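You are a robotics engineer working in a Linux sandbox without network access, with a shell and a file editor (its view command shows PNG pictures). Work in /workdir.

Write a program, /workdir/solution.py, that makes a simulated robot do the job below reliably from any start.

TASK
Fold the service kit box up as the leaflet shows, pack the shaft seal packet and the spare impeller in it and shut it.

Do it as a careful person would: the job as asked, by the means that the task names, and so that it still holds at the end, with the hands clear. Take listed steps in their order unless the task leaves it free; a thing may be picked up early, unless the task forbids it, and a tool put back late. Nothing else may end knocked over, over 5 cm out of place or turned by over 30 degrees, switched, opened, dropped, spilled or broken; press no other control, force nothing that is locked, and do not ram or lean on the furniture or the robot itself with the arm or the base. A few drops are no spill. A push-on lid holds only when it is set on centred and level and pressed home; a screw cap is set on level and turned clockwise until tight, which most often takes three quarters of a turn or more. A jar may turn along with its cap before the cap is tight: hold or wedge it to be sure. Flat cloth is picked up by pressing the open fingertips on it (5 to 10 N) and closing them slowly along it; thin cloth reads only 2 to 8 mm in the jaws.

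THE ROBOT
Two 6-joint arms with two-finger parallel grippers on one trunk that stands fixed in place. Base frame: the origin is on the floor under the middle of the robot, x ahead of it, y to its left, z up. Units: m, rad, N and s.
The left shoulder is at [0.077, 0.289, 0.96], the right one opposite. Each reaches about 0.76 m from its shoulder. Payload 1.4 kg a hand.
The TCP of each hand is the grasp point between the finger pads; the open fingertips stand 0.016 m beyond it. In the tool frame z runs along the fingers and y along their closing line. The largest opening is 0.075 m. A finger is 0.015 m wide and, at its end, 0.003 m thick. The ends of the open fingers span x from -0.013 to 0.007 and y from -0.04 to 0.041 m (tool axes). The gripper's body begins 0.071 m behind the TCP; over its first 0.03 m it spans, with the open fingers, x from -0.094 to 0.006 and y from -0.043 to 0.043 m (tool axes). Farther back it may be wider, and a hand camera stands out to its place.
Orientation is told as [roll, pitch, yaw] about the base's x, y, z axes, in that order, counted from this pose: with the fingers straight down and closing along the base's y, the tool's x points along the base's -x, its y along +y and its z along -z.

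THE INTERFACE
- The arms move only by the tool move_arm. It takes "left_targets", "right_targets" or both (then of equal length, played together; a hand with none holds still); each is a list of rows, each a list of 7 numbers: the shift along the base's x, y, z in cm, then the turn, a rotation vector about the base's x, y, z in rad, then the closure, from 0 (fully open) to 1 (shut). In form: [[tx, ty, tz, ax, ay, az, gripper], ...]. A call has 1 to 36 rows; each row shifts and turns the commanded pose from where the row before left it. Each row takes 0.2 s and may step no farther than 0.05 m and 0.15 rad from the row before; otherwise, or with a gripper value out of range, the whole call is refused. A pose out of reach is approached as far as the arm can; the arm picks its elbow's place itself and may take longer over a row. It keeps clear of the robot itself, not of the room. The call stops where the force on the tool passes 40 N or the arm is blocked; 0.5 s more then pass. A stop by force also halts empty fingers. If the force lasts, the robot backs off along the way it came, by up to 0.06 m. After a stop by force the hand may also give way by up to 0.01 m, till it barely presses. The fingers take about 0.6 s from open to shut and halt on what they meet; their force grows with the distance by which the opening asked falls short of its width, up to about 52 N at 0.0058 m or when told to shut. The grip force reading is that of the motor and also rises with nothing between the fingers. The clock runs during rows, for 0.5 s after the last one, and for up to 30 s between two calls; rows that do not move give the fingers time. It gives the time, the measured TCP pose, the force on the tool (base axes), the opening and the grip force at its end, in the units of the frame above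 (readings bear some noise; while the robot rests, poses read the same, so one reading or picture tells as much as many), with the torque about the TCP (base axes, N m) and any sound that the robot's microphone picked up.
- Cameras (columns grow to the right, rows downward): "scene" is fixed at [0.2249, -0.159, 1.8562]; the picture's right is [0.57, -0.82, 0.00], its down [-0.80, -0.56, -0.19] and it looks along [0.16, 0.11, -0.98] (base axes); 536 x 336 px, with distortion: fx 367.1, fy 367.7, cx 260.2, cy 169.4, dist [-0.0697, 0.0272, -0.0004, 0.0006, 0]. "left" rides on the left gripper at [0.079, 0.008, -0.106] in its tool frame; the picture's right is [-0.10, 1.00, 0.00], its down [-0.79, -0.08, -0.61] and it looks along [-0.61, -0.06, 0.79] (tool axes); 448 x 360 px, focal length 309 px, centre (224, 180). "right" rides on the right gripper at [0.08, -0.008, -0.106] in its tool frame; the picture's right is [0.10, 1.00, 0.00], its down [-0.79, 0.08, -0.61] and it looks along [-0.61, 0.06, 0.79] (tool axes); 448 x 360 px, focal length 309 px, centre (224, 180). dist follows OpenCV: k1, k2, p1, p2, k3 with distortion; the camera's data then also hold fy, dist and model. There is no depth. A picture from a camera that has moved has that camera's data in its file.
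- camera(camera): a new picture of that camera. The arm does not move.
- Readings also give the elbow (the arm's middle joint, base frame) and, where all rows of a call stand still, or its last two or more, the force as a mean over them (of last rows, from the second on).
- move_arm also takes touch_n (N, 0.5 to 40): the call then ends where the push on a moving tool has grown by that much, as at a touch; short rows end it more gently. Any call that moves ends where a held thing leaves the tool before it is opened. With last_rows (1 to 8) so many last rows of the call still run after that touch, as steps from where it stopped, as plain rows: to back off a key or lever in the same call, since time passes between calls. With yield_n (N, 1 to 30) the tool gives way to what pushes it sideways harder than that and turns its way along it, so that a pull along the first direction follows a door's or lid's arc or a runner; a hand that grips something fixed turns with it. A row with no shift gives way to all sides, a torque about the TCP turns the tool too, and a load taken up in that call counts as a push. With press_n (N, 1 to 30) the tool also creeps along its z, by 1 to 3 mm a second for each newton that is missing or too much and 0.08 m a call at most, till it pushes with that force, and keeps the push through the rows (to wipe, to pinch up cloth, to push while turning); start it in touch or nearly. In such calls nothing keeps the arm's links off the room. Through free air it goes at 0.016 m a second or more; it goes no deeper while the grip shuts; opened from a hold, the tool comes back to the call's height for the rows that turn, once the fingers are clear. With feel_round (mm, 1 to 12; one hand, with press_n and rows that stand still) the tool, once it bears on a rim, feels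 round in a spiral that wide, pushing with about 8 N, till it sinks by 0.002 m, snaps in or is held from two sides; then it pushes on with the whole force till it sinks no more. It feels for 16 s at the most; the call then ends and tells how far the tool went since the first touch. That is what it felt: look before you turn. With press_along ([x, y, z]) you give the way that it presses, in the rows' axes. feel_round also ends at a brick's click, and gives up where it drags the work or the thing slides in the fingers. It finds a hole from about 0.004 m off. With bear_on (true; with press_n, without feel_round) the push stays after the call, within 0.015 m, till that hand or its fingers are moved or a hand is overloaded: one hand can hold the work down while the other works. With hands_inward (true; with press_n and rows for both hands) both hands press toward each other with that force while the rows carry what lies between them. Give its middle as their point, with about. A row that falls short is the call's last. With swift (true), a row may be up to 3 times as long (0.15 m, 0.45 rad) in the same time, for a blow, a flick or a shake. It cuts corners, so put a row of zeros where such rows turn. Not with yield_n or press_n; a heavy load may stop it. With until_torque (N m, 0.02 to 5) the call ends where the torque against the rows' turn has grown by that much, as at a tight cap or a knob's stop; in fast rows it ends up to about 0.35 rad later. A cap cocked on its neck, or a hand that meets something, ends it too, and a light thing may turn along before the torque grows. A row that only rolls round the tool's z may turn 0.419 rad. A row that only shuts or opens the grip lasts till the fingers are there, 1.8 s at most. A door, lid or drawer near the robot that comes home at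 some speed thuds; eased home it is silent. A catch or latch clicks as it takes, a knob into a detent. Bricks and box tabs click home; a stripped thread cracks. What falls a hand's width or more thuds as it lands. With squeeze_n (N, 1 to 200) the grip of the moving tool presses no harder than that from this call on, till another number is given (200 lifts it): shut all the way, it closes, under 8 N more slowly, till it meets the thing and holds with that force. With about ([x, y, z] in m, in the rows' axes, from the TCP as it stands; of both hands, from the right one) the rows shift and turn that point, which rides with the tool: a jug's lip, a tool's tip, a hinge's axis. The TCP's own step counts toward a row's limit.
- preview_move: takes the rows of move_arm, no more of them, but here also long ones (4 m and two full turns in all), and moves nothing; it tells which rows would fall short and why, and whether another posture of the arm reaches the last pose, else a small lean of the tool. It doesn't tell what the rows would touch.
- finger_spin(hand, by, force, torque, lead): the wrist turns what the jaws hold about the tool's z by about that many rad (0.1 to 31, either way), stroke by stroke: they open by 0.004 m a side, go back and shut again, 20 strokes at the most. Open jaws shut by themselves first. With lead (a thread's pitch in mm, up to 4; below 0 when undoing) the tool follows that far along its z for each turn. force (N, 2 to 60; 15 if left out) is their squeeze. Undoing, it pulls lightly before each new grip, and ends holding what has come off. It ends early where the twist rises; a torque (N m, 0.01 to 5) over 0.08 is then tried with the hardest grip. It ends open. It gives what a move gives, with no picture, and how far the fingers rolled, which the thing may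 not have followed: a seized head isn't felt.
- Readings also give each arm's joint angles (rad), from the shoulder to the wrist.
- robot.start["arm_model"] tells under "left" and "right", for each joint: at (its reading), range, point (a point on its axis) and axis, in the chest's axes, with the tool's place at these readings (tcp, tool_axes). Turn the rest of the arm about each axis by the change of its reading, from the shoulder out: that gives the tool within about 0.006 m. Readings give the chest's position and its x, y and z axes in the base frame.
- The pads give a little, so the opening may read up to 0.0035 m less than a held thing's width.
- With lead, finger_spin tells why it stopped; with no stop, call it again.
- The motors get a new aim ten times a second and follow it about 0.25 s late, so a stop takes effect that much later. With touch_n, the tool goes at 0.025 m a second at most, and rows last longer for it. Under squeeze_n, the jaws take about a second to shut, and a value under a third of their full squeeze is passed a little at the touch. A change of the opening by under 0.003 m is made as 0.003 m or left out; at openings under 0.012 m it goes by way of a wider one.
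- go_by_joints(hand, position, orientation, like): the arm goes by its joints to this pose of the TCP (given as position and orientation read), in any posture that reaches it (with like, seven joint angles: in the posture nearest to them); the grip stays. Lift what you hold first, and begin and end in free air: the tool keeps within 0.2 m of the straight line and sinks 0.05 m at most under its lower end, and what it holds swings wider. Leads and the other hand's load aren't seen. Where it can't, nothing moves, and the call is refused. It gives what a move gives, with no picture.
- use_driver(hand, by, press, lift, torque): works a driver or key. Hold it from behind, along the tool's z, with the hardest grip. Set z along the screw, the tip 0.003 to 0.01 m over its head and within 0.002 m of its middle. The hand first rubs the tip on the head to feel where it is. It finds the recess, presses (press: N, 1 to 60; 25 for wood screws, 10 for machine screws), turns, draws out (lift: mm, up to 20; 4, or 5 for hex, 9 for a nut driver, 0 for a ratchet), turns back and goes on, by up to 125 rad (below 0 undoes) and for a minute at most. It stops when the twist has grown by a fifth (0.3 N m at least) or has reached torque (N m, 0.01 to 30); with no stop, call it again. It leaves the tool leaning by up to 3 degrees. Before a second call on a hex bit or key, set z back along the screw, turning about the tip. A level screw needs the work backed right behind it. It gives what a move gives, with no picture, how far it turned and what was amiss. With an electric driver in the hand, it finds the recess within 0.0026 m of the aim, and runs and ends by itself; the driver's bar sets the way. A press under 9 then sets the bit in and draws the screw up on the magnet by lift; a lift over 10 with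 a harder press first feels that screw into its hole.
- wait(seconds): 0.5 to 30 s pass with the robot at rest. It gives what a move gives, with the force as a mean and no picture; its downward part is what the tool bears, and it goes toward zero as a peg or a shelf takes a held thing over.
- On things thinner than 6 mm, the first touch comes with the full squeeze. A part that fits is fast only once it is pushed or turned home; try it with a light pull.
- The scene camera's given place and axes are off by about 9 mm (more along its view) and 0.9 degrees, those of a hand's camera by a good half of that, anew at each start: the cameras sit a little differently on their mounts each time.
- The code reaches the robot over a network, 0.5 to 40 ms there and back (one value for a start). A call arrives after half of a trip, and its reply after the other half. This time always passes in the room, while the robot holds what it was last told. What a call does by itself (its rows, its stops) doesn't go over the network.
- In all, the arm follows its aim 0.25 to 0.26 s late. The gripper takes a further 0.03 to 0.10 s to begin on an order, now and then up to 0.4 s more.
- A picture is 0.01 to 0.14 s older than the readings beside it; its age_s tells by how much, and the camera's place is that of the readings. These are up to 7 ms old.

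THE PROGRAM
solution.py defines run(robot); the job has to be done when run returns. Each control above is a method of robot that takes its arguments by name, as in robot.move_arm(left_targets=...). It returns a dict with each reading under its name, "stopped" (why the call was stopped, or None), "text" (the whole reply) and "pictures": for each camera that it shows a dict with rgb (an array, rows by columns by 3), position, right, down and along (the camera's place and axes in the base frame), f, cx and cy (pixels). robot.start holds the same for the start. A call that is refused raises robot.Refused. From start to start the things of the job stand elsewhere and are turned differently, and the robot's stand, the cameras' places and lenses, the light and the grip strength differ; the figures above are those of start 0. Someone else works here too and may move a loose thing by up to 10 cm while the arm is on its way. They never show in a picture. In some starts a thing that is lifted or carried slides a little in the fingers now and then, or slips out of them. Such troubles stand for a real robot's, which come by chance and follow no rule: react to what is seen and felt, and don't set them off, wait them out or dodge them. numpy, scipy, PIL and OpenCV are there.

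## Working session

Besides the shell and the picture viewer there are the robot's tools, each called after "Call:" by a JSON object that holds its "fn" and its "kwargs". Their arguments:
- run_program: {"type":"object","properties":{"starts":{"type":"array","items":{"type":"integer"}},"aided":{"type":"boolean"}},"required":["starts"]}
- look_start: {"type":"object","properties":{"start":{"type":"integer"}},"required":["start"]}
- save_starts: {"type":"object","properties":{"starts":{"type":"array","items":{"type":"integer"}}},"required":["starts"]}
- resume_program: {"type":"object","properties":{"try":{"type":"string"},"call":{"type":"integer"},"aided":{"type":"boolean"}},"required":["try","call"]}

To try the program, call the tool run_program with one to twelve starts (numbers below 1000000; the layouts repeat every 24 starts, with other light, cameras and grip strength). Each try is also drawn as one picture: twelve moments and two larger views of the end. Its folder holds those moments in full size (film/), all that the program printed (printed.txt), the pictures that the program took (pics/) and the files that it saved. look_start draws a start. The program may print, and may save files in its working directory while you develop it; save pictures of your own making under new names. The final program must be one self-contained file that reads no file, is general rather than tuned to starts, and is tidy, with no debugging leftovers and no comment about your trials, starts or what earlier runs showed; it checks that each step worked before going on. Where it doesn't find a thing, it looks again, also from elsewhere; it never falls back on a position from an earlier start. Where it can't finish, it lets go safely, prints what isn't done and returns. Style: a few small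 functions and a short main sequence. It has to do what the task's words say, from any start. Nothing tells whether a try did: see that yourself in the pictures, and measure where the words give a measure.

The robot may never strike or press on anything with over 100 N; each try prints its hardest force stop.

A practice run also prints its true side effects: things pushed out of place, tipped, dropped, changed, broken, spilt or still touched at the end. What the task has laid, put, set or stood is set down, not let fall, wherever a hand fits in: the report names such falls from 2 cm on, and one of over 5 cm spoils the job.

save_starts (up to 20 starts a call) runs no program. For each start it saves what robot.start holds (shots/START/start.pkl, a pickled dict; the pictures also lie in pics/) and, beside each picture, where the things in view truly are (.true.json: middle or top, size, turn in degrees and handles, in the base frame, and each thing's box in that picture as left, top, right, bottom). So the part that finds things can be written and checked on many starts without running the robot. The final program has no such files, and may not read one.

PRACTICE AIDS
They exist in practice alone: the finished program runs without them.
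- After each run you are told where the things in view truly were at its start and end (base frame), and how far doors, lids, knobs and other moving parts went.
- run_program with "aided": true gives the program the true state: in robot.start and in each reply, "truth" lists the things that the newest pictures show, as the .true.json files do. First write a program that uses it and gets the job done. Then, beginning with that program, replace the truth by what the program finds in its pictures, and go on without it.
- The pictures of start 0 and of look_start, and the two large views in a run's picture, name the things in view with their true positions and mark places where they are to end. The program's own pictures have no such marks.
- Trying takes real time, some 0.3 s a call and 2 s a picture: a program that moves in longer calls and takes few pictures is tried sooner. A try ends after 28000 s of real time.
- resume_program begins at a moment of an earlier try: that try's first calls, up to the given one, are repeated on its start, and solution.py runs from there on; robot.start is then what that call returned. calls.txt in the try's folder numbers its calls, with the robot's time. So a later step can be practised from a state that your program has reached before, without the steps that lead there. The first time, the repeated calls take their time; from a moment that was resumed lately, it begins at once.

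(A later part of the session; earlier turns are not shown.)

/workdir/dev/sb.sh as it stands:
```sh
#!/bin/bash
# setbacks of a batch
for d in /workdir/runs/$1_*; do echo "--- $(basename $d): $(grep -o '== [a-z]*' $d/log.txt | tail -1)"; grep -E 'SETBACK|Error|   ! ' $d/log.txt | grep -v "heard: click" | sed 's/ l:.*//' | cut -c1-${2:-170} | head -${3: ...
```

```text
truly, at the start (base frame, m): service kit box middle [0.501, 0.055, 0.741], turned 19.0 degrees; shaft seal packet middle [0.767, -0.179, 0.749], turned -83.0 degrees; service kit box inside top [0.5, 0.056, 0.743], turned 19.0 degrees; spare impeller middle [0.632, -0.221, 0.748], turned -42.0 degrees; service kit box left front ear middle [0.426, -0.079, 0.741], turned to -0.0 degrees (shut 90.0, open 0.0); service kit box lid flap middle [0.407, 0.334, 0.741], turned to 0.0 degrees (shut 90.0, open 0.0); service kit box left side middle [0.393, 0.018, 0.741], turned to -0.0 degrees (shut 90.0, open 0.0); service kit box inner wall middle [0.552, -0.1, 0.741], turned to -0.0 degrees (shut 90.0, open 0.0); service kit box wall top middle [0.543, -0.072, 0.741], turned to -0.0 degrees (shut 90.0, open 0.0); service kit box front wall middle [0.534, -0.043, 0.741], turned to -0.0 degrees (shut 90.0, open 0.0); service kit box left lid wing middle [0.339, 0.216, 0.741], turned to 0.0 degrees (shut 90.0, open 0.0); service kit box lid middle [0.436, 0.245, 0.741], turned to 0.0 degrees (shut 90.0, open 0.0); service kit box right lid wing middle [0.532, 0.281, 0.741], turned to 0.0 degrees (shut 90.0, open 0.0); service kit box left back ear middle [0.361, 0.116, 0.741], turned to 0.0 degrees (shut 90.0, open 0.0); service kit box back wall middle [0.468, 0.152, 0.741], turned to -0.0 degrees (shut 90.0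, open 0.0); service kit box right front ear middle [0.64, -0.007, 0.741], turned to -0.0 degrees (shut 90.0, open 0.0)
truly, at the end (base frame, m): service kit box middle [0.42, 0.054, 0.741], turned 8.0 degrees; shaft seal packet middle [0.461, 0.062, 0.752], turned -171.0 degrees; service kit box inside top [0.42, 0.056, 0.743], turned 8.0 degrees; spare impeller middle [0.379, 0.051, 0.751], turned -42.0 degrees; service kit box wall top middle [0.431, -0.019, 0.795], turned to 83.5 degrees (shut 90.0, open 0.0); service kit box front wall middle [0.432, -0.022, 0.768], turned to 89.5 degrees (shut 90.0, open 0.0); service kit box inner wall middle [0.431, -0.015, 0.769], turned to 95.7 degrees (shut 90.0, open 0.0); service kit box left back ear middle [0.353, 0.118, 0.768], turned to 89.5 degrees (shut 90.0, open 0.0); service kit box lid flap middle [0.43, -0.011, 0.775], turned to 88.5 degrees (shut 90.0, open 0.0); service kit box back wall middle [0.409, 0.131, 0.768], turned to 87.6 degrees (shut 90.0, open 0.0); service kit box right front ear middle [0.488, -0.01, 0.768], turned to 89.6 degrees (shut 90.0, open 0.0); service kit box left side middle [0.335, 0.041, 0.768], turned to 90.1 degrees (shut 90.0, open 0.0); service kit box left lid wing middle [0.338, 0.045, 0.776], turned to 89.0 degrees (shut 90.0, open 0.0); service kit box right back ear middle [0.466, 0.135, 0.768], turned to 89.5 degrees (shut 90.0, open 0.0); service kit box lid middle [0.419, 0.061, 0.796], turned to 91.1 degrees (shut 90.0, open 0.0)
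truly, parts that move: service kit box left front ear turns from 90 (shut) to 0 (open) degrees: -0 at the start, -68.2 to 147.4 on the way, 89.6 at the end; service kit box lid flap turns from 90 (shut) to 0 (open) degrees: 0 at the start, 0 to 121.1 on the way, 88.5 at the end; service kit box left side turns from 90 (shut) to 0 (open) degrees: -0 at the start, -0.1 to 157.8 on the way, 90.1 at the end; service kit box inner wall turns from 90 (shut) to 0 (open) degrees: -0 at the start, -1.6 to 110 on the way, 95.7 at the end; service kit box wall top turns from 90 (shut) to 0 (open) degrees: -0 at the start, -0 to 98.4 on the way, 83.5 at the end; service kit box front wall turns from 90 (shut) to 0 (open) degrees: -0 at the start, -0.1 to 90.5 on the way, 89.5 at the end; service kit box left lid wing turns from 90 (shut) to 0 (open) degrees: 0 at the start, 0 to 153.5 on the way, 89 at the end; service kit box lid turns from 90 (shut) to 0 (open) degrees: 0 at the start, -0.5 to 94.6 on the way, 91.1 at the end

start 1222: the program ran to its end; ended at 1483 s after 797 calls; force stops 0; side effects: none; picture: runs/130_start1222/film.png
truly, at the start (base frame, m): service kit box middle [0.37, 0.162, 0.741], turned 77.0 degrees; shaft seal packet middle [0.499, -0.041, 0.749], turned 20.0 degrees; service kit box inside top [0.368, 0.162, 0.743], turned 77.0 degrees; spare impeller middle [0.662, -0.001, 0.748], turned -176.0 degrees; service kit box back wall middle [0.269, 0.185, 0.741], turned to -0.0 degrees (shut 90.0, open 0.0); service kit box right side middle [0.395, 0.272, 0.741], turned to -0.0 degrees (shut 90.0, open 0.0); service kit box right back ear middle [0.295, 0.295, 0.741], turned to 0.0 degrees (shut 90.0, open 0.0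); service kit box front wall middle [0.47, 0.138, 0.741], turned to -0.0 degrees (shut 90.0, open 0.0); service kit box left side middle [0.344, 0.051, 0.741], turned to 0.0 degrees (shut 90.0, open 0.0); service kit box left back ear middle [0.244, 0.074, 0.741], turned to 0.0 degrees (shut 90.0, open 0.0); service kit box wall top middle [0.499, 0.132, 0.741], turned to -0.0 degrees (shut 90.0, open 0.0); service kit box right front ear middle [0.495, 0.249, 0.741], turned to -0.0 degrees (shut 90.0, open 0.0); service kit box lid middle [0.173, 0.206, 0.741], turned to -0.0 degrees (shut 90.0, open 0.0); service kit box left front ear middle [0.444, 0.028, 0.741], turned to -0.0 degrees (shut 90.0, open 0.0); service kit box inner wall middle [0.528, 0.125, 0.741], turned to -0.0 degrees (shut 90.0, open 0.0); service kit box right lid wing middle [0.193, 0.307, 0.741], turned to 0.0 degrees (shut 90.0, open 0.0)
truly, at the end (base frame, m): service kit box middle [0.412, 0.049, 0.741], turned 9.0 degrees; shaft seal packet middle [0.437, 0.058, 0.752], turned 10.0 degrees; service kit box inside top [0.412, 0.051, 0.743], turned 9.0 degrees; spare impeller middle [0.37, 0.049, 0.751], turned -161.0 degrees; leaflet middle [0.555, 0.493, 0.873], turned -32.0 degrees; service kit box wall top middle [0.423, -0.023, 0.795], turned to 85.6 degrees (shut 90.0, open 0.0); service kit box front wall middle [0.424, -0.027, 0.768], turned to 89.5 degrees (shut 90.0, open 0.0); service kit box left back ear middle [0.344, 0.113, 0.768], turned to 89.5 degrees (shut 90.0, open 0.0); service kit box inner wall middle [0.422, -0.019, 0.769], turned to 93.6 degrees (shut 90.0, open 0.0); service kit box lid flap middle [0.422, -0.015, 0.77], turned to 86.5 degrees (shut 90.0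, open 0.0); service kit box back wall middle [0.4, 0.126, 0.768], turned to 87.7 degrees (shut 90.0, open 0.0); service kit box right front ear middle [0.48, -0.014, 0.768], turned to 89.6 degrees (shut 90.0, open 0.0); service kit box left side middle [0.327, 0.036, 0.768], turned to 90.3 degrees (shut 90.0, open 0.0); service kit box right back ear middle [0.458, 0.131, 0.768], turned to 89.5 degrees (shut 90.0, open 0.0); service kit box lid middle [0.411, 0.056, 0.793], turned to 93.3 degrees (shut 90.0, open 0.0)
truly, parts that move: service kit box back wall turns from 90 (shut) to 0 (open) degrees: -0 at the start, -2 to 90.5 on the way, 87.7 at the end; service kit box right side turns from 90 (shut) to 0 (open) degrees: -0 at the start, -0 to 158.5 on the way, 89.5 at the end; service kit box right back ear turns from 90 (shut) to 0 (open) degrees: 0 at the start, -70.3 to 146.9 on the way, 89.5 at the end; service kit box front wall turns from 90 (shut) to 0 (open) degrees: -0 at the start, -0 to 90.5 on the way, 89.5 at the end; service kit box left side turns from 90 (shut) to 0 (open) degrees: 0 at the start, -0.1 to 153 on the way, 90.3 at the end; service kit box left back ear turns from 90 (shut) to 0 (open) degrees: 0 at the start, -51.7 to 148.3 on the way, 89.5 at the end; service kit box wall top turns from 90 (shut) to 0 (open) degrees: -0 at the start, -0 to 98.4 on the way, 85.6 at the end; service kit box right front ear turns from 90 (shut) to 0 (open) degrees: -0 at the start, -69.9 to 147.2 on the way, 89.6 at the end

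start 1223: the program ran to its end; ended at 1936 s after 1057 calls; force stops 0; side effects: none; picture: runs/130_start1223/film.png
truly, at the start (base frame, m): service kit box middle [0.429, 0.195, 0.741], turned -17.0 degrees; shaft seal packet middle [0.627, -0.139, 0.749], turned 103.0 degrees; service kit box inside top [0.43, 0.196, 0.743], turned -17.0 degrees; spare impeller middle [0.365, -0.23, 0.748], turned 148.0 degrees; service kit box left lid wing middle [0.391, 0.42, 0.741], turned to 0.0 degrees (shut 90.0, open 0.0); service kit box left back ear middle [0.351, 0.325, 0.741], turned to 0.0 degrees (shut 90.0, open 0.0); service kit box lid middle [0.488, 0.387, 0.741], turned to 0.0 degrees (shut 90.0, open 0.0); service kit box left side middle [0.321, 0.227, 0.741], turned to -0.0 degrees (shut 90.0, open 0.0); service kit box lid flap middle [0.515, 0.477, 0.741], turned to 0.0 degrees (shut 90.0, open 0.0); service kit box back wall middle [0.459, 0.293, 0.741], turned to -0.0 degrees (shut 90.0, open 0.0); service kit box left front ear middle [0.292, 0.129, 0.741], turned to -0.0 degrees (shut 90.0, open 0.0); service kit box right lid wing middle [0.586, 0.361, 0.741], turned to 0.0 degrees (shut 90.0, open 0.0)
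truly, at the end (base frame, m): service kit box middle [0.429, 0.035, 0.741], turned 10.0 degrees; shaft seal packet middle [0.457, 0.049, 0.752], turned 12.0 degrees; service kit box inside top [0.429, 0.036, 0.743], turned 10.0 degrees; spare impeller middle [0.383, 0.036, 0.751], turned -179.0 degrees; service kit box wall top middle [0.442, -0.038, 0.795], turned to 89.3 degrees (shut 90.0, open 0.0); service kit box lid middle [0.413, 0.129, 0.852], turned to 53.2 degrees (shut 90.0, open 0.0); service kit box left lid wing middle [0.336, 0.095, 0.85], turned to 90.4 degrees (shut 90.0, open 0.0); service kit box front wall middle [0.442, -0.041, 0.768], turned to 89.5 degrees (shut 90.0, open 0.0); service kit box inner wall middle [0.441, -0.034, 0.768], turned to 89.9 degrees (shut 90.0, open 0.0); service kit box lid flap middle [0.418, 0.102, 0.94], turned to 19.0 degrees (shut 90.0, open 0.0); service kit box back wall middle [0.413, 0.127, 0.762], turned to 49.4 degrees (shut 90.0, open 0.0); service kit box left side middle [0.344, 0.02, 0.768], turned to 89.5 degrees (shut 90.0, open 0.0); service kit box right lid wing middle [0.495, 0.122, 0.85], turned to 97.2 degrees (shut 90.0, open 0.0)
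truly, parts that move: service kit box left lid wing turns from 90 (shut) to 0 (open) degrees: 0 at the start, 0 to 156.8 on the way, 90.4 at the end; service kit box left back ear turns from 90 (shut) to 0 (open) degrees: 0 at the start, -55.1 to 147.8 on the way, 88.1 at the end; service kit box lid turns from 90 (shut) to 0 (open) degrees: 0 at the start, -0.5 to 90.2 on the way, 53.2 at the end; service kit box left side turns from 90 (shut) to 0 (open) degrees: -0 at the start, -0 to 153.9 on the way, 89.5 at the end; service kit box lid flap turns from 90 (shut) to 0 (open) degrees: 0 at the start, 0 to 87 on the way, 19 at the end; service kit box back wall turns from 90 (shut) to 0 (open) degrees: -0 at the start, -2 to 90.5 on the way, 49.4 at the end; service kit box left front ear turns from 90 (shut) to 0 (open) degrees: -0 at the start, -55.2 to 147.8 on the way, 89.6 at the end; service kit box right lid wing turns from 90 (shut) to 0 (open) degrees: 0 at the start, 0 to 172 on the way, 97.2 at the end

start 1235: the program ran to its end; ended at 2049 s after 1114 calls; force stops 1, the hardest at 40 N; side effects: none; picture: runs/130_start1235/film.png
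truly, at the start (base frame, m): service kit box middle [0.321, 0.095, 0.741], turned 35.0 degrees; shaft seal packet middle [0.615, -0.089, 0.749], turned -44.0 degrees; service kit box inside top [0.32, 0.096, 0.743], turned 35.0 degrees; spare impeller middle [0.589, -0.188, 0.748], turned -150.0 degrees; service kit box back wall middle [0.262, 0.179, 0.741], turned to -0.0 degrees (shut 90.0, open 0.0); service kit box left side middle [0.229, 0.029, 0.741], turned to -0.0 degrees (shut 90.0, open 0.0); service kit box left back ear middle [0.17, 0.113, 0.741], turned to 0.0 degrees (shut 90.0, open 0.0); service kit box front wall middle [0.381, 0.01, 0.741], turned to -0.0 degrees (shut 90.0, open 0.0); service kit box left front ear middle [0.288, -0.054, 0.741], turned to -0.0 degrees (shut 90.0, open 0.0); service kit box lid middle [0.205, 0.259, 0.741], turned to 0.0 degrees (shut 90.0, open 0.0); service kit box right side middle [0.414, 0.16, 0.741], turned to -0.0 degrees (shut 90.0, open 0.0); service kit box right back ear middle [0.354, 0.244, 0.741], turned to 0.0 degrees (shut 90.0, open 0.0); service kit box left lid wing middle [0.12, 0.203, 0.741], turned to 0.0 degrees (shut 90.0, open 0.0); service kit box wall top middle [0.398, -0.014, 0.741], turned to -0.0 degrees (shut 90.0, open 0.0); service kit box inner wall middle [0.415, -0.038, 0.741], turned to -0.0 degrees (shut 90.0, open 0.0); service kit box right front ear middle [0.472, 0.076, 0.741], turned to -0.0 degrees (shut 90.0, open 0.0)
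truly, at the end (base frame, m): service kit box middle [0.413, -0.057, 0.741], turned 9.0 degrees; shaft seal packet middle [0.44, -0.044, 0.752], turned 11.0 degrees; service kit box inside top [0.413, -0.055, 0.743], turned 9.0 degrees; spare impeller middle [0.365, -0.061, 0.751], turned -149.0 degrees; service kit box wall top middle [0.424, -0.129, 0.795], turned to 88.6 degrees (shut 90.0, open 0.0); service kit box front wall middle [0.425, -0.133, 0.768], turned to 89.5 degrees (shut 90.0, open 0.0); service kit box left side middle [0.327, -0.07, 0.768], turned to 89.9 degrees (shut 90.0, open 0.0); service kit box left lid wing middle [0.321, 0.004, 0.85], turned to 91.7 degrees (shut 90.0, open 0.0); service kit box lid flap middle [0.403, 0.009, 0.94], turned to 15.1 degrees (shut 90.0, open 0.0); leaflet middle [0.592, 0.266, 0.873], turned -40.0 degrees; service kit box left back ear middle [0.345, 0.008, 0.768], turned to 87.7 degrees (shut 90.0, open 0.0); service kit box right side middle [0.499, -0.043, 0.768], turned to 89.2 degrees (shut 90.0, open 0.0); service kit box lid middle [0.399, 0.036, 0.851], turned to 54.1 degrees (shut 90.0, open 0.0); service kit box right lid wing middle [0.48, 0.028, 0.85], turned to 97.0 degrees (shut 90.0, open 0.0); service kit box back wall middle [0.399, 0.036, 0.762], turned to 49.6 degrees (shut 90.0, open 0.0); service kit box right back ear middle [0.459, 0.026, 0.768], turned to 87.5 degrees (shut 90.0, open 0.0)
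truly, parts that move: service kit box back wall turns from 90 (shut) to 0 (open) degrees: -0 at the start, -2 to 90.5 on the way, 49.6 at the end; service kit box left side turns from 90 (shut) to 0 (open) degrees: -0 at the start, -0 to 154.2 on the way, 89.9 at the end; service kit box left back ear turns from 90 (shut) to 0 (open) degrees: 0 at the start, -56.4 to 147.3 on the way, 87.7 at the end; service kit box front wall turns from 90 (shut) to 0 (open) degrees: -0 at the start, -0 to 90.5 on the way, 89.5 at the end; service kit box left front ear turns from 90 (shut) to 0 (open) degrees: -0 at the start, -56.5 to 148.6 on the way, 89.6 at the end; service kit box lid turns from 90 (shut) to 0 (open) degrees: 0 at the start, -0.7 to 91.3 on the way, 54.1 at the end; service kit box right side turns from 90 (shut) to 0 (open) degrees: -0 at the start, -0 to 148.8 on the way, 89.2 at the end; service kit box right back ear turns from 90 (shut) to 0 (open) degrees: 0 at the start, -36.2 to 146.9 on the way, 87.5 at the end

start 1240: the program ran to its end; ended at 1176 s after 582 calls; force stops 0; side effects: none; picture: runs/130_start1240/film.png
truly, at the start (base frame, m): service kit box middle [0.329, 0.127, 0.741], turned 33.0 degrees; shaft seal packet middle [0.572, 0.052, 0.749], turned 43.0 degrees; service kit box inside top [0.328, 0.128, 0.743], turned 33.0 degrees; spare impeller middle [0.616, -0.152, 0.748], turned 163.0 degrees; service kit box back wall middle [0.272, 0.213, 0.741], turned to -0.0 degrees (shut 90.0, open 0.0); service kit box left side middle [0.235, 0.065, 0.741], turned to -0.0 degrees (shut 90.0, open 0.0); service kit box left back ear middle [0.178, 0.15, 0.741], turned to 0.0 degrees (shut 90.0,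 open 0.0); service kit box right side middle [0.423, 0.189, 0.741], turned to -0.0 degrees (shut 90.0, open 0.0); service kit box right back ear middle [0.367, 0.275, 0.741], turned to 0.0 degrees (shut 90.0, open 0.0); service kit box lid middle [0.218, 0.295, 0.741], turned to 0.0 degrees (shut 90.0, open 0.0); service kit box front wall middle [0.386, 0.041, 0.741], turned to -0.0 degrees (shut 90.0, open 0.0); service kit box left lid wing middle [0.131, 0.241, 0.741], turned to 0.0 degrees (shut 90.0, open 0.0); service kit box left front ear middle [0.291, -0.021, 0.741], turned to -0.0 degrees (shut 90.0, open 0.0); service kit box wall top middle [0.403, 0.016, 0.741], turned to -0.0 degrees (shut 90.0, open 0.0); service kit box right lid wing middle [0.302, 0.354, 0.741], turned to 0.0 degrees (shut 90.0, open 0.0); service kit box right front ear middle [0.48, 0.104, 0.741], turned to -0.0 degrees (shut 90.0, open 0.0)
truly, at the end (base frame, m): spare impeller middle [0.619, -0.148, 0.748], turned 162.0 degrees; leaflet middle [0.509, 0.473, 0.873], turned -46.0 degrees; service kit box left front ear middle [0.373, -0.055, 0.768], turned to 89.6 degrees (shut 90.0, open 0.0); service kit box wall top middle [0.429, -0.042, 0.795], turned to 83.4 degrees (shut 90.0, open 0.0); service kit box front wall middle [0.429, -0.045, 0.768], turned to 89.5 degrees (shut 90.0, open 0.0); service kit box inner wall middle [0.428, -0.038, 0.769], turned to 95.7 degrees (shut 90.0, open 0.0); service kit box lid flap middle [0.427, -0.034, 0.766], turned to 84.9 degrees (shut 90.0, open 0.0); service kit box left side middle [0.327, 0.009, 0.768], turned to 90.1 degrees (shut 90.0, open 0.0); service kit box lid middle [0.409, 0.036, 0.791], turned to 94.8 degrees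 (shut 90.0, open 0.0); service kit box right lid wing middle [0.487, 0.053, 0.771], turned to 96.4 degrees (shut 90.0, open 0.0); service kit box right side middle [0.495, 0.05, 0.768], turned to 89.7 degrees (shut 90.0, open 0.0)
truly, parts that move: service kit box back wall turns from 90 (shut) to 0 (open) degrees: -0 at the start, -3.2 to 90.5 on the way, 87.8 at the end; service kit box left side turns from 90 (shut) to 0 (open) degrees: -0 at the start, -0 to 151.7 on the way, 90.1 at the end; service kit box left back ear turns from 90 (shut) to 0 (open) degrees: 0 at the start, -47.7 to 147.4 on the way, 89.5 at the end; service kit box right side turns from 90 (shut) to 0 (open) degrees: -0 at the start, -0 to 155.3 on the way, 89.7 at the end; service kit box right back ear turns from 90 (shut) to 0 (open) degrees: 0 at the start, -60 to 147 on the way, 89.5 at the end; service kit box lid turns from 90 (shut) to 0 (open) degrees: 0 at the start, -0.6 to 94.9 on the way, 94.8 at the end; service kit box front wall turns from 90 (shut) to 0 (open) degrees: -0 at the start, -0.1 to 90.5 on the way, 89.5 at the end; service kit box left lid wing turns from 90 (shut) to 0 (open) degrees: 0 at the start, 0 to 150.5 on the way, 88.1 at the end

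start 1224: the program ran to its end; ended at 1236 s after 636 calls; force stops 0; side effects: none; picture: runs/130_start1224/film.png
truly, at the start (base frame, m): service kit box middle [0.338, 0.105, 0.741], turned 45.0 degrees; shaft seal packet middle [0.613, -0.237, 0.749], turned -173.0 degrees; service kit box inside top [0.337, 0.106, 0.743], turned 45.0 degrees; spare impeller middle [0.562, -0.062, 0.748], turned 34.0 degrees; service kit box left back ear middle [0.186, 0.096, 0.741], turned to 0.0 degrees (shut 90.0, open 0.0); service kit box back wall middle [0.265, 0.177, 0.741], turned to -0.0 degrees (shut 90.0, open 0.0); service kit box left side middle [0.259, 0.024, 0.741], turned to -0.0 degrees (shut 90.0, open 0.0); service kit box left lid wing middle [0.121, 0.175, 0.741], turned to 0.0 degrees (shut 90.0, open 0.0); service kit box lid middle [0.195, 0.246, 0.741], turned to 0.0 degrees (shut 90.0, open 0.0); service kit box right back ear middle [0.344, 0.257, 0.741], turned to 0.0 degrees (shut 90.0, open 0.0); service kit box left front ear middle [0.332, -0.048, 0.741], turned to -0.0 degrees (shut 90.0, open 0.0); service kit box front wall middle [0.412, 0.032, 0.741], turned to -0.0 degrees (shut 90.0, open 0.0); service kit box right side middle [0.418, 0.185, 0.741], turned to -0.0 degrees (shut 90.0, open 0.0); service kit box right lid wing middle [0.264, 0.321, 0.741], turned to 0.0 degrees (shut 90.0, open 0.0); service kit box wall top middle [0.433, 0.011, 0.741], turned to -0.0 degrees (shut 90.0, open 0.0); service kit box lid flap middle [0.128, 0.311, 0.741], turned to 0.0 degrees (shut 90.0, open 0.0)
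truly, at the end (base frame, m): service kit box middle [0.418, 0.032, 0.741], turned 10.0 degrees; shaft seal packet middle [0.437, 0.036, 0.752], turned -171.0 degrees; service kit box inside top [0.418, 0.034, 0.743], turned 10.0 degrees; spare impeller middle [0.374, 0.021, 0.751], turned 19.0 degrees; service kit box wall top middle [0.431, -0.04, 0.795], turned to 87.1 degrees (shut 90.0, open 0.0); service kit box front wall middle [0.431, -0.044, 0.768], turned to 89.5 degrees (shut 90.0, open 0.0); service kit box inner wall middle [0.43, -0.037, 0.769], turned to 92.1 degrees (shut 90.0, open 0.0); service kit box lid flap middle [0.429, -0.032, 0.773], turned to 87.6 degrees (shut 90.0, open 0.0); service kit box left back ear middle [0.349, 0.095, 0.768], turned to 89.5 degrees (shut 90.0, open 0.0); leaflet middle [0.608, 0.331, 0.873], turned -62.0 degrees; service kit box back wall middle [0.405, 0.109, 0.768], turned to 87.6 degrees (shut 90.0, open 0.0); service kit box left side middle [0.333, 0.017, 0.768], turned to 90.0 degrees (shut 90.0, open 0.0); service kit box left lid wing middle [0.338, 0.022, 0.775], turned to 94.0 degrees (shut 90.0, open 0.0); service kit box right back ear middle [0.462, 0.114, 0.768], turned to 89.5 degrees (shut 90.0, open 0.0); service kit box lid middle [0.417, 0.039, 0.795], turned to 92.0 degrees (shut 90.0, open 0.0)
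truly, parts that move: service kit box left back ear turns from 90 (shut) to 0 (open) degrees: 0 at the start, -62.9 to 148.3 on the way, 89.5 at the end; service kit box back wall turns from 90 (shut) to 0 (open) degrees: -0 at the start, -1.1 to 90.5 on the way, 87.6 at the end; service kit box left side turns from 90 (shut) to 0 (open) degrees: -0 at the start, -0 to 156.2 on the way, 90 at the end; service kit box left lid wing turns from 90 (shut) to 0 (open) degrees: 0 at the start, 0 to 162 on the way, 94 at the end; service kit box lid turns from 90 (shut) to 0 (open) degrees: 0 at the start, -0.7 to 92.2 on the way, 92 at the end; service kit box right back ear turns from 90 (shut) to 0 (open) degrees: 0 at the start, -44 to 148.6 on the way, 89.5 at the end; service kit box left front ear turns from 90 (shut) to 0 (open) degrees: -0 at the start, -63 to 148.5 on the way, 89.6 at the end; service kit box front wall turns from 90 (shut) to 0 (open) degrees: -0 at the start, -0 to 90.5 on the way, 89.5 at the end

start 1226: the program ran to its end; ended at 1278 s after 640 calls; force stops 0; side effects: none; picture: runs/130_start1226/film.png
truly, at the start (base frame, m): service kit box middle [0.512, 0.149, 0.741], turned 35.0 degrees; shaft seal packet middle [0.584, -0.113, 0.749], turned -133.0 degrees; service kit box inside top [0.511, 0.151, 0.743], turned 35.0 degrees; spare impeller middle [0.399, -0.137, 0.748], turned 58.0 degrees; service kit box left back ear middle [0.36, 0.17, 0.741], turned to 0.0 degrees (shut 90.0, open 0.0); service kit box left lid wing middle [0.311, 0.26, 0.741], turned to 0.0 degrees (shut 90.0, open 0.0); service kit box back wall middle [0.453, 0.235, 0.741], turned to -0.0 degrees (shut 90.0, open 0.0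); service kit box left side middle [0.418, 0.085, 0.741], turned to -0.0 degrees (shut 90.0, open 0.0); service kit box lid middle [0.398, 0.315, 0.741], turned to -0.0 degrees (shut 90.0, open 0.0); service kit box lid flap middle [0.345, 0.392, 0.741], turned to 0.0 degrees (shut 90.0, open 0.0); service kit box left front ear middle [0.477, 0.001, 0.741], turned to -0.0 degrees (shut 90.0, open 0.0); service kit box right back ear middle [0.547, 0.298, 0.741], turned to 0.0 degrees (shut 90.0, open 0.0); service kit box right lid wing middle [0.48, 0.376, 0.741], turned to 0.0 degrees (shut 90.0, open 0.0); service kit box front wall middle [0.57, 0.064, 0.741], turned to -0.0 degrees (shut 90.0, open 0.0); service kit box right side middle [0.605, 0.214, 0.741], turned to -0.0 degrees (shut 90.0, open 0.0); service kit box wall top middle [0.587, 0.04, 0.741], turned to -0.0 degrees (shut 90.0, open 0.0)
truly, at the end (base frame, m): service kit box middle [0.426, 0.039, 0.741], turned 8.0 degrees; shaft seal packet middle [0.451, 0.043, 0.752], turned -171.0 degrees; service kit box inside top [0.425, 0.041, 0.743], turned 8.0 degrees; spare impeller middle [0.388, 0.035, 0.751], turned 42.0 degrees; service kit box wall top middle [0.435, -0.033, 0.795], turned to 88.5 degrees (shut 90.0, open 0.0); service kit box front wall middle [0.436, -0.037, 0.768], turned to 89.5 degrees (shut 90.0, open 0.0); service kit box left back ear middle [0.359, 0.105, 0.768], turned to 89.5 degrees (shut 90.0, open 0.0); service kit box inner wall middle [0.435, -0.03, 0.769], turned to 91.9 degrees (shut 90.0, open 0.0); service kit box lid flap middle [0.434, -0.026, 0.766], turned to 83.6 degrees (shut 90.0, open 0.0); service kit box back wall middle [0.415, 0.116, 0.768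], turned to 87.8 degrees (shut 90.0, open 0.0); service kit box left side middle [0.34, 0.028, 0.768], turned to 90.1 degrees (shut 90.0, open 0.0); service kit box right front ear middle [0.492, -0.026, 0.768], turned to 89.6 degrees (shut 90.0, open 0.0); service kit box left lid wing middle [0.344, 0.033, 0.771], turned to 91.7 degrees (shut 90.0, open 0.0); service kit box right back ear middle [0.473, 0.12, 0.768], turned to 89.5 degrees (shut 90.0, open 0.0); service kit box lid middle [0.425, 0.046, 0.791], turned to 94.8 degrees (shut 90.0, open 0.0)
truly, parts that move: service kit box left back ear turns from 90 (shut) to 0 (open) degrees: 0 at the start, -46.5 to 147.1 on the way, 89.5 at the end; service kit box left lid wing turns from 90 (shut) to 0 (open) degrees: 0 at the start, 0 to 158.6 on the way, 91.7 at the end; service kit box back wall turns from 90 (shut) to 0 (open) degrees: -0 at the start, -1.1 to 90.5 on the way, 87.8 at the end; service kit box left side turns from 90 (shut) to 0 (open) degrees: -0 at the start, -0.1 to 151.4 on the way, 90.1 at the end; service kit box lid turns from 90 (shut) to 0 (open) degrees: -0 at the start, -0.5 to 94.8 on the way, 94.8 at the end; service kit box lid flap turns from 90 (shut) to 0 (open) degrees: 0 at the start, 0 to 98.3 on the way, 83.6 at the end; service kit box left front ear turns from 90 (shut) to 0 (open) degrees: -0 at the start, -46.6 to 147.6 on the way, 89.6 at the end; service kit box right back ear turns from 90 (shut) to 0 (open) degrees: 0 at the start, -47.8 to 147 on the way, 89.5 at the end

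start 1228: the program ran to its end; ended at 1148 s after 571 calls; force stops 0; side effects: none; picture: runs/130_start1228/film.png
truly, at the start (base frame, m): service kit box middle [0.439, 0.086, 0.741], turned 70.0 degrees; shaft seal packet middle [0.528, -0.173, 0.749], turned 122.0 degrees; service kit box inside top [0.437, 0.086, 0.743], turned 70.0 degrees; spare impeller middle [0.729, -0.173, 0.748], turned -75.0 degrees; service kit box back wall middle [0.342, 0.121, 0.741], turned to -0.0 degrees (shut 90.0, open 0.0); service kit box lid middle [0.25, 0.154, 0.741], turned to -0.0 degrees (shut 90.0, open 0.0); service kit box right lid wing middle [0.281, 0.252, 0.741], turned to 0.0 degrees (shut 90.0, open 0.0); service kit box right back ear middle [0.381, 0.227, 0.741], turned to 0.0 degrees (shut 90.0, open 0.0); service kit box left lid wing middle [0.212, 0.059, 0.741], turned to 0.0 degrees (shut 90.0, open 0.0); service kit box left back ear middle [0.304, 0.015, 0.741], turned to 0.0 degrees (shut 90.0, open 0.0); service kit box lid flap middle [0.162, 0.186, 0.741], turned to -0.0 degrees (shut 90.0, open 0.0); service kit box right side middle [0.477, 0.192, 0.741], turned to -0.0 degrees (shut 90.0, open 0.0); service kit box left side middle [0.4, -0.021, 0.741], turned to -0.0 degrees (shut 90.0, open 0.0); service kit box front wall middle [0.536, 0.05, 0.741], turned to -0.0 degrees (shut 90.0, open 0.0); service kit box right front ear middle [0.574, 0.157, 0.741], turned to -0.0 degrees (shut 90.0, open 0.0); service kit box left front ear middle [0.497, -0.055, 0.741], turned to -0.0 degrees (shut 90.0, open 0.0)
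truly, at the end (base frame, m): service kit box middle [0.413, 0.026, 0.741], turned 9.0 degrees; shaft seal packet middle [0.441, 0.032, 0.752], turned -171.0 degrees; service kit box inside top [0.413, 0.028, 0.743], turned 9.0 degrees; spare impeller middle [0.371, 0.02, 0.751], turned -75.0 degrees; service kit box wall top middle [0.424, -0.046, 0.795], turned to 88.5 degrees (shut 90.0, open 0.0); service kit box front wall middle [0.425, -0.05, 0.768], turned to 89.5 degrees (shut 90.0, open 0.0); service kit box inner wall middle [0.424, -0.043, 0.769], turned to 90.7 degrees (shut 90.0, open 0.0); service kit box lid flap middle [0.423, -0.038, 0.774], turned to 87.8 degrees (shut 90.0, open 0.0); service kit box right front ear middle [0.481, -0.037, 0.768], turned to 89.6 degrees (shut 90.0, open 0.0); service kit box left side middle [0.327, 0.013, 0.768], turned to 89.5 degrees (shut 90.0, open 0.0); service kit box left back ear middle [0.345, 0.09, 0.768], turned to 89.5 degrees (shut 90.0, open 0.0); service kit box back wall middle [0.401, 0.103, 0.768], turned to 87.6 degrees (shut 90.0, open 0.0); service kit box lid middle [0.412, 0.033, 0.795], turned to 91.9 degrees (shut 90.0, open 0.0); service kit box right back ear middle [0.458, 0.108, 0.768], turned to 89.5 degrees (shut 90.0, open 0.0); leaflet middle [0.651, 0.378, 0.873], turned -28.0 degrees; service kit box right lid wing middle [0.492, 0.043, 0.775], turned to 94.0 degrees (shut 90.0, open 0.0)
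truly, parts that move: service kit box back wall turns from 90 (shut) to 0 (open) degrees: -0 at the start, -1 to 90.5 on the way, 87.6 at the end; service kit box lid turns from 90 (shut) to 0 (open) degrees: -0 at the start, -0.5 to 92.2 on the way, 91.9 at the end; service kit box right lid wing turns from 90 (shut) to 0 (open) degrees: 0 at the start, 0 to 161.4 on the way, 94 at the end; service kit box right back ear turns from 90 (shut) to 0 (open) degrees: 0 at the start, -69.8 to 147.3 on the way, 89.5 at the end; service kit box left lid wing turns from 90 (shut) to 0 (open) degrees: 0 at the start, 0 to 156 on the way, 90.7 at the end; service kit box left back ear turns from 90 (shut) to 0 (open) degrees: 0 at the start, -42.6 to 148 on the way, 89.5 at the end; service kit box lid flap turns from 90 (shut) to 0 (open) degrees: -0 at the start, -0 to 132.1 on the way, 87.8 at the end; service kit box right side turns from 90 (shut) to 0 (open) degrees: -0 at the start, -0 to 158.4 on the way, 89.5 at the end

start 1231: the program ran to its end; ended at 1461 s after 748 calls; force stops 0; side effects: none; picture: runs/130_start1231/film.png
truly, at the start (base frame, m): service kit box middle [0.505, 0.152, 0.741], turned 30.0 degrees; shaft seal packet middle [0.485, -0.172, 0.749], turned 76.0 degrees; service kit box inside top [0.504, 0.154, 0.743], turned 30.0 degrees; spare impeller middle [0.357, -0.129, 0.748], turned -65.0 degrees; service kit box lid flap middle [0.358, 0.408, 0.741], turned to 0.0 degrees (shut 90.0, open 0.0); service kit box lid middle [0.405, 0.327, 0.741], turned to 0.0 degrees (shut 90.0, open 0.0); service kit box right lid wing middle [0.492, 0.381, 0.741], turned to 0.0 degrees (shut 90.0, open 0.0); service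 kit box left lid wing middle [0.314, 0.279, 0.741], turned to 0.0 degrees (shut 90.0, open 0.0); service kit box back wall middle [0.453, 0.242, 0.741], turned to -0.0 degrees (shut 90.0, open 0.0); service kit box right back ear middle [0.552, 0.297, 0.741], turned to 0.0 degrees (shut 90.0, open 0.0); service kit box left back ear middle [0.356, 0.185, 0.741], turned to 0.0 degrees (shut 90.0, open 0.0)
truly, at the end (base frame, m): service kit box middle [0.422, 0.057, 0.741], turned 9.0 degrees; shaft seal packet middle [0.447, 0.065, 0.752], turned 8.0 degrees; service kit box inside top [0.422, 0.058, 0.743], turned 9.0 degrees; spare impeller middle [0.38, 0.053, 0.751], turned -66.0 degrees; service kit box wall top middle [0.434, -0.016, 0.795], turned to 82.0 degrees (shut 90.0, open 0.0); service kit box left back ear middle [0.355, 0.12, 0.768], turned to 89.5 degrees (shut 90.0, open 0.0); service kit box front wall middle [0.434, -0.019, 0.768], turned to 89.5 degrees (shut 90.0, open 0.0); service kit box inner wall middle [0.433, -0.012, 0.769], turned to 97.1 degrees (shut 90.0, open 0.0); service kit box lid flap middle [0.432, -0.008, 0.77], turned to 86.4 degrees (shut 90.0, open 0.0); service kit box back wall middle [0.41, 0.133, 0.768], turned to 87.7 degrees (shut 90.0, open 0.0); service kit box right front ear middle [0.49, -0.007, 0.768], turned to 89.6 degrees (shut 90.0, open 0.0); service kit box left side middle [0.337, 0.043, 0.768], turned to 90.2 degrees (shut 90.0, open 0.0); service kit box right back ear middle [0.468, 0.138, 0.768], turned to 89.5 degrees (shut 90.0, open 0.0); service kit box left lid wing middle [0.344, 0.049, 0.773], turned to 98.7 degrees (shut 90.0, open 0.0); service kit box lid middle [0.421, 0.063, 0.793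], turned to 93.4 degrees (shut 90.0, open 0.0)
truly, parts that move: service kit box lid flap turns from 90 (shut) to 0 (open) degrees: 0 at the start, 0 to 116.6 on the way, 86.4 at the end; service kit box lid turns from 90 (shut) to 0 (open) degrees: 0 at the start, -0.7 to 93.5 on the way, 93.4 at the end; service kit box right lid wing turns from 90 (shut) to 0 (open) degrees: 0 at the start, 0 to 167.9 on the way, 97 at the end; service kit box left lid wing turns from 90 (shut) to 0 (open) degrees: 0 at the start, 0 to 171.5 on the way, 98.7 at the end; service kit box back wall turns from 90 (shut) to 0 (open) degrees: -0 at the start, -3.1 to 90.5 on the way, 87.7 at the end; service kit box right back ear turns from 90 (shut) to 0 (open) degrees: 0 at the start, -46.4 to 147.5 on the way, 89.5 at the end; service kit box left back ear turns from 90 (shut) to 0 (open) degrees: 0 at the start, -64.9 to 147.2 on the way, 89.5 at the end; service kit box left side turns from 90 (shut) to 0 (open) degrees: -0 at the start, -0 to 156.8 on the way, 90.2 at the end
```

```bash
cd /workdir; sh dev/sb.sh 130 150 6; for r in runs/130_*; do echo $r; grep -E 'inside|TEST|pressed|measure (lid|flap)|== (flap|back)' $r/log.txt | sed -E 's/(== [a-z]+).* (fl=[0-9]+).*\|.*(fl=[0-9]+).*/\1 \2 est \3/' | cut -c1-70 | head -12 | tr '\n' ';'; echo; done
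```

```text
--- 130_start1218: == shut
   ! 410 ['stopped in row 1 (right hand): the arm was blocked (hand on something outside); the commanded pose is now the measured one']
410 SETBACK a move was cut short: stopped in row 1 (right hand): the arm was blocked (hand on something outside); the commanded pose is now the measur
474 SETBACK the wing- does not stay folded
672 SETBACK the lid has sprung open
--- 130_start1219: == shut
   ! 310 ['stopped in row 11 (right hand): the held thing left the tool; the commanded pose is now the measured one']
481 SETBACK the wing- does not stay folded
--- 130_start1220: == shut
   ! 292 ['stopped in row 1 (right hand): the held thing left the tool; the commanded pose is now the measured one']
   ! 293 ['stopped in row 2 (right hand): the held thing left the tool; the commanded pose is now the measured one']
   ! 422 ['stopped in row 21 (left hand): the arm was blocked (hand on something outside); the commanded pose is now the measured one']
422 SETBACK a move was cut short: stopped in row 21 (left hand): the arm was blocked (hand on something outside); the commanded pose is now the measur
482 SETBACK the wing- does not stay folded
--- 130_start1221: == shut
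   ! 294 ['stopped in row 4 (right hand): the held thing left the tool; the commanded pose is now the measured one']
   ! 297 ['stopped in row 6 (right hand): the held thing left the tool; the commanded pose is now the measured one']
451 SETBACK the wing- does not stay folded
--- 130_start1222: == shut
   ! 297 ['stopped in row 9 (right hand): the held thing left the tool; the commanded pose is now the measured one']
451 SETBACK the wing- does not stay folded
507 SETBACK the wing- does not stay folded
566 SETBACK the wing- does not stay folded
--- 130_start1223: == 
   ! 328 ['stopped in row 2 (right hand): the held thing left the tool; the commanded pose is now the measured one']
568 SETBACK the impeller is not in the jaws
640 SETBACK the lid has sprung open
690 SETBACK the lid has sprung open
740 SETBACK the lid has sprung open
790 SETBACK the lid has sprung open
--- 130_start1224: == shut
427 SETBACK the wing- does not stay folded
--- 130_start1226: == shut
   ! 304 ['stopped in row 9 (right hand): the held thing left the tool; the commanded pose is now the measured one']
   ! 417 ['stopped in row 21 (left hand): the arm was blocked (hand on something outside); the commanded pose is now the measured one']
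417 SETBACK a move was cut short: stopped in row 21 (left hand): the arm was blocked (hand on something outside); the commanded pose is now the measur
432 SETBACK a flap could not be lifted
--- 130_start1228: == shut
--- 130_start1231: == shut
37 SETBACK the packet is not in the jaws
467 SETBACK the wing- does not stay folded
644 SETBACK the impeller could not be closed in on
677 SETBACK the impeller could not be closed in on
--- 130_start1235: == 
   ! 76 ['right hand out of reach, approached as far as the arm can: row 7 (row 7: the arm would meet the other arm; short by 0.019 m and 0.07 rad)']
76 SETBACK a move fell short
   ! 304 ['stopped in row 9 (right hand): the force on the tool passed its limit at 40 N (the readings are from after the stop); the commanded pose is
   ! 417 ['stopped in row 21 (right hand): the arm was blocked (hand on something outside); the commanded pose is now the measured one']
417 SETBACK a move was cut short: stopped in row 21 (right hand): the arm was blocked (hand on something outside); the commanded pose is now the measu
   ! 432 ['stopped in row 21 (right hand): the arm was blocked (hand on something outside); the commanded pose is now the measured one']
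--- 130_start1240: == shut
   ! 511 ['stopped in row 5 (right hand): the held thing left the tool; the commanded pose is now the measured one']
511 SETBACK a move was cut short: stopped in row 5 (right hand): the held thing left the tool; the commanded pose is now the measured one
runs/130_start1218
measure flap 78;390 == flap fl=77 est fl=78;586 == back fl=72 est fl=78;TEST off place;inside packet [49.   1.5 -1.6] 0.73 3;inside impeller [-44.8  -1.   -1.3] 0.8 -13;669 pressed r:3,-27,71 P0,-0,-16 w56.2 g0 bk=90 w+=95;inside packet [42.3 -0.1 -1.3] 0.45 -5;719 pressed r:0,-31,50 P0,-1,-9 w56.2 g1 box[406  24 741] 11 t0 bk=90 ;inside packet [-10.5 102.7  -1.3] 0.0 -1;measure lid 84;inside packet [-15.3 102.5  -1.3] 0.0 0;
runs/130_start1219
measure flap 72;414 == flap fl=73 est fl=72;605 == back fl=67 est fl=73;inside packet [32.2  3.2 -2.8] 0.87 -1;TEST off place;inside impeller [-52.4  -2.1  -2.6] 0.69 -9;inside impeller [-46.5   5.   -2.5] 0.82 -8;691 pressed r:2,-29,49 P-0,-1,-8 w56.9 g1 fl=88 ld=92;inside packet [-56.4 -39.3  -2.5] 0.0 156;measure lid 90;
runs/130_start1220
measure flap 51;TEST low flap;400 == flap fl=50 est fl=51;606 == back fl=49 est fl=50;inside packet [34.7  1.9 -3.3] 0.89 7;inside impeller [-44.9  -0.1  -3.3] 0.82 -9;678 pressed r:-0,-30,49 P0,-1,-10 w56.2 g0 be+=90;inside packet [-28.1  15.3  -3.2] 0.0 39;measure lid 90;
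runs/130_start1221
measure flap 69;384 == flap fl=70 est fl=69;563 == back fl=66 est fl=70;TEST off place;inside packet [49.7  3.6 -3.8] 0.74 4;inside impeller [-42.8   0.2  -3.7] 0.82 -8;650 pressed r:2,-28,64 P0,-0,-14 w56.3 g0 ld=84 w+=119;inside packet [-25.5   5.8  -3.9] 0.0 128;measure lid 89;inside packet [-25.6  -1.8  -3.8] 0.0 128;measure lid 90;
runs/130_start1222
measure flap 65;381 == flap fl=58 est fl=65;678 == back fl=57 est fl=57;inside packet [28.5  4.5 -1.4] 0.86 8;TEST off place;inside impeller [-55.5   1.2  -1.4] 0.69 -8;inside impeller [-53.2  -2.   -1.5] 0.8 -8;inside impeller [-43.1   4.6  -1.6] 0.85 -8;790 pressed r:1,-27,50 P-0,-2,-6 w55.9 g0 ld=92 fl=88;inside packet [-27.5 -14.4  -1.9] 0.0 120;measure lid 89;
runs/130_start1223
measure flap 50;TEST low flap;416 == flap fl=49 est fl=50;551 == back fl=49 est fl=51;inside packet [32.2  3.2 -3.4] 0.86 0;inside impeller [ 53.8 -31.8  -3.4] 0.0 -8;inside impeller [-45.6   0.2  -3.4] 0.78 -8;637 pressed r:2,-29,57 P1,-1,-11 w56.6 g0 ld=88 fl=8 bk=90 be+=91;inside packet [31.7 -2.5 -3.5] 0.72 0;687 pressed r:0,-28,57 P1,-1,-12 w56.3 g0 fl=8;inside packet [ 32.  -22.1  -3.4] 0.69 0;737 pressed r:-0,-28,57 P1,-1,-12 w57.0 g1 ld=88 fl=8;
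runs/130_start1224
measure flap 78;359 == flap fl=77 est fl=78;539 == back fl=71 est fl=78;TEST off place;inside packet [45.9  2.5 -1.5] 0.56 1;inside packet [25.2  3.8 -1.5] 0.85 1;inside impeller [-48.1  -1.   -1.5] 0.82 -11;629 pressed r:1,-29,49 P0,-1,-9 w56.0 g1 bk=90 ld=92 fl=88;inside packet [-27.9  11.   -1.4] 0.0 37;measure lid 91;
runs/130_start1226
measure flap 50;TEST low flap;398 == flap fl=50 est fl=50;561 == back fl=49 est fl=49;inside packet [27.2  1.9 -3.9] 0.86 -1;inside impeller [-39.4  -0.8  -3.9] 0.78 -9;633 pressed r:1,-29,49 P0,-1,-9 w56.6 g1 bk=89 ld=94 fl=85 tp=88;inside packet [-23.3   2.6  -4.3] 0.0 35;measure lid 89;
runs/130_start1228
measure flap 78;344 == flap fl=76 est fl=78;467 == back fl=72 est fl=77;inside packet [31.9  1.7 -1.3] 0.87 2;TEST off place;inside impeller [-55.6  -0.7  -1.3] 0.73 -9;inside impeller [-43.5  -0.8  -1.4] 0.81 -9;564 pressed r:1,-29,51 P0,-1,-10 w56.6 g0 bk=90 ld=92 fl=88;inside packet [-28.8 102.7  -1.7] 0.0 -1;measure lid 90;
runs/130_start1231
measure flap 80;399 == flap fl=67 est fl=80;591 == back fl=64 est fl=68;inside packet [29.3  6.1 -4.8] 0.87 0;TEST off place;inside impeller [-55.9  -0.3  -4.8] 0.76 -8;inside impeller [-55.6  -0.6  -4.9] 0.64 -8;inside impeller [-51.8  -0.1  -4.9] 0.66 -8;inside impeller [-44.    0.6  -4.8] 0.88 -9;741 pressed r:0,-31,49 P1,-0,-10 w56.7 g0;inside packet [-26.2  12.1  -5.1] 0.0 128;measure lid 89;
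runs/130_start1235
measure flap 52;TEST low flap;398 == flap fl=52 est fl=52;577 == back fl=51 est fl=50;inside packet [30.1  5.  -5.3] 0.88 0;inside impeller [-48.4  -0.3  -5.3] 0.8 -23;661 pressed r:-0,-26,58 P1,-1,-16 w56.3 g0 ld=88 fl=2;inside packet [27.1  8.1 -5.3] 0.65 -7;711 pressed r:1,-28,57 P0,-1,-15 w56.6 g0 ld=91 fl=-2;inside packet [31.  -7.7 -5.2] 0.65 -6;761 pressed r:0,-28,57 P1,-1,-15 w56.0 g0 ld=91 fl=-2;inside packet [30.1  4.  -5.1] 0.68 3;
runs/130_start1240
measure flap 66;366 == flap fl=62 est fl=66;489 == back fl=60 est fl=63;inside packet [30.2  3.  -2.1] 0.89 4;inside impeller [34.  -4.3 -2.1] 0.53 -11;566 pressed r:0,-29,48 P1,-1,-9 w56.1 g0 box[411  31 741] 14 t0 ld=92 ;inside packet [-20.2 103.1  -2.2] 0.0 1;measure lid 84;inside packet [-20.5 102.8  -2.1] 0.0 1;measure lid 90;
```

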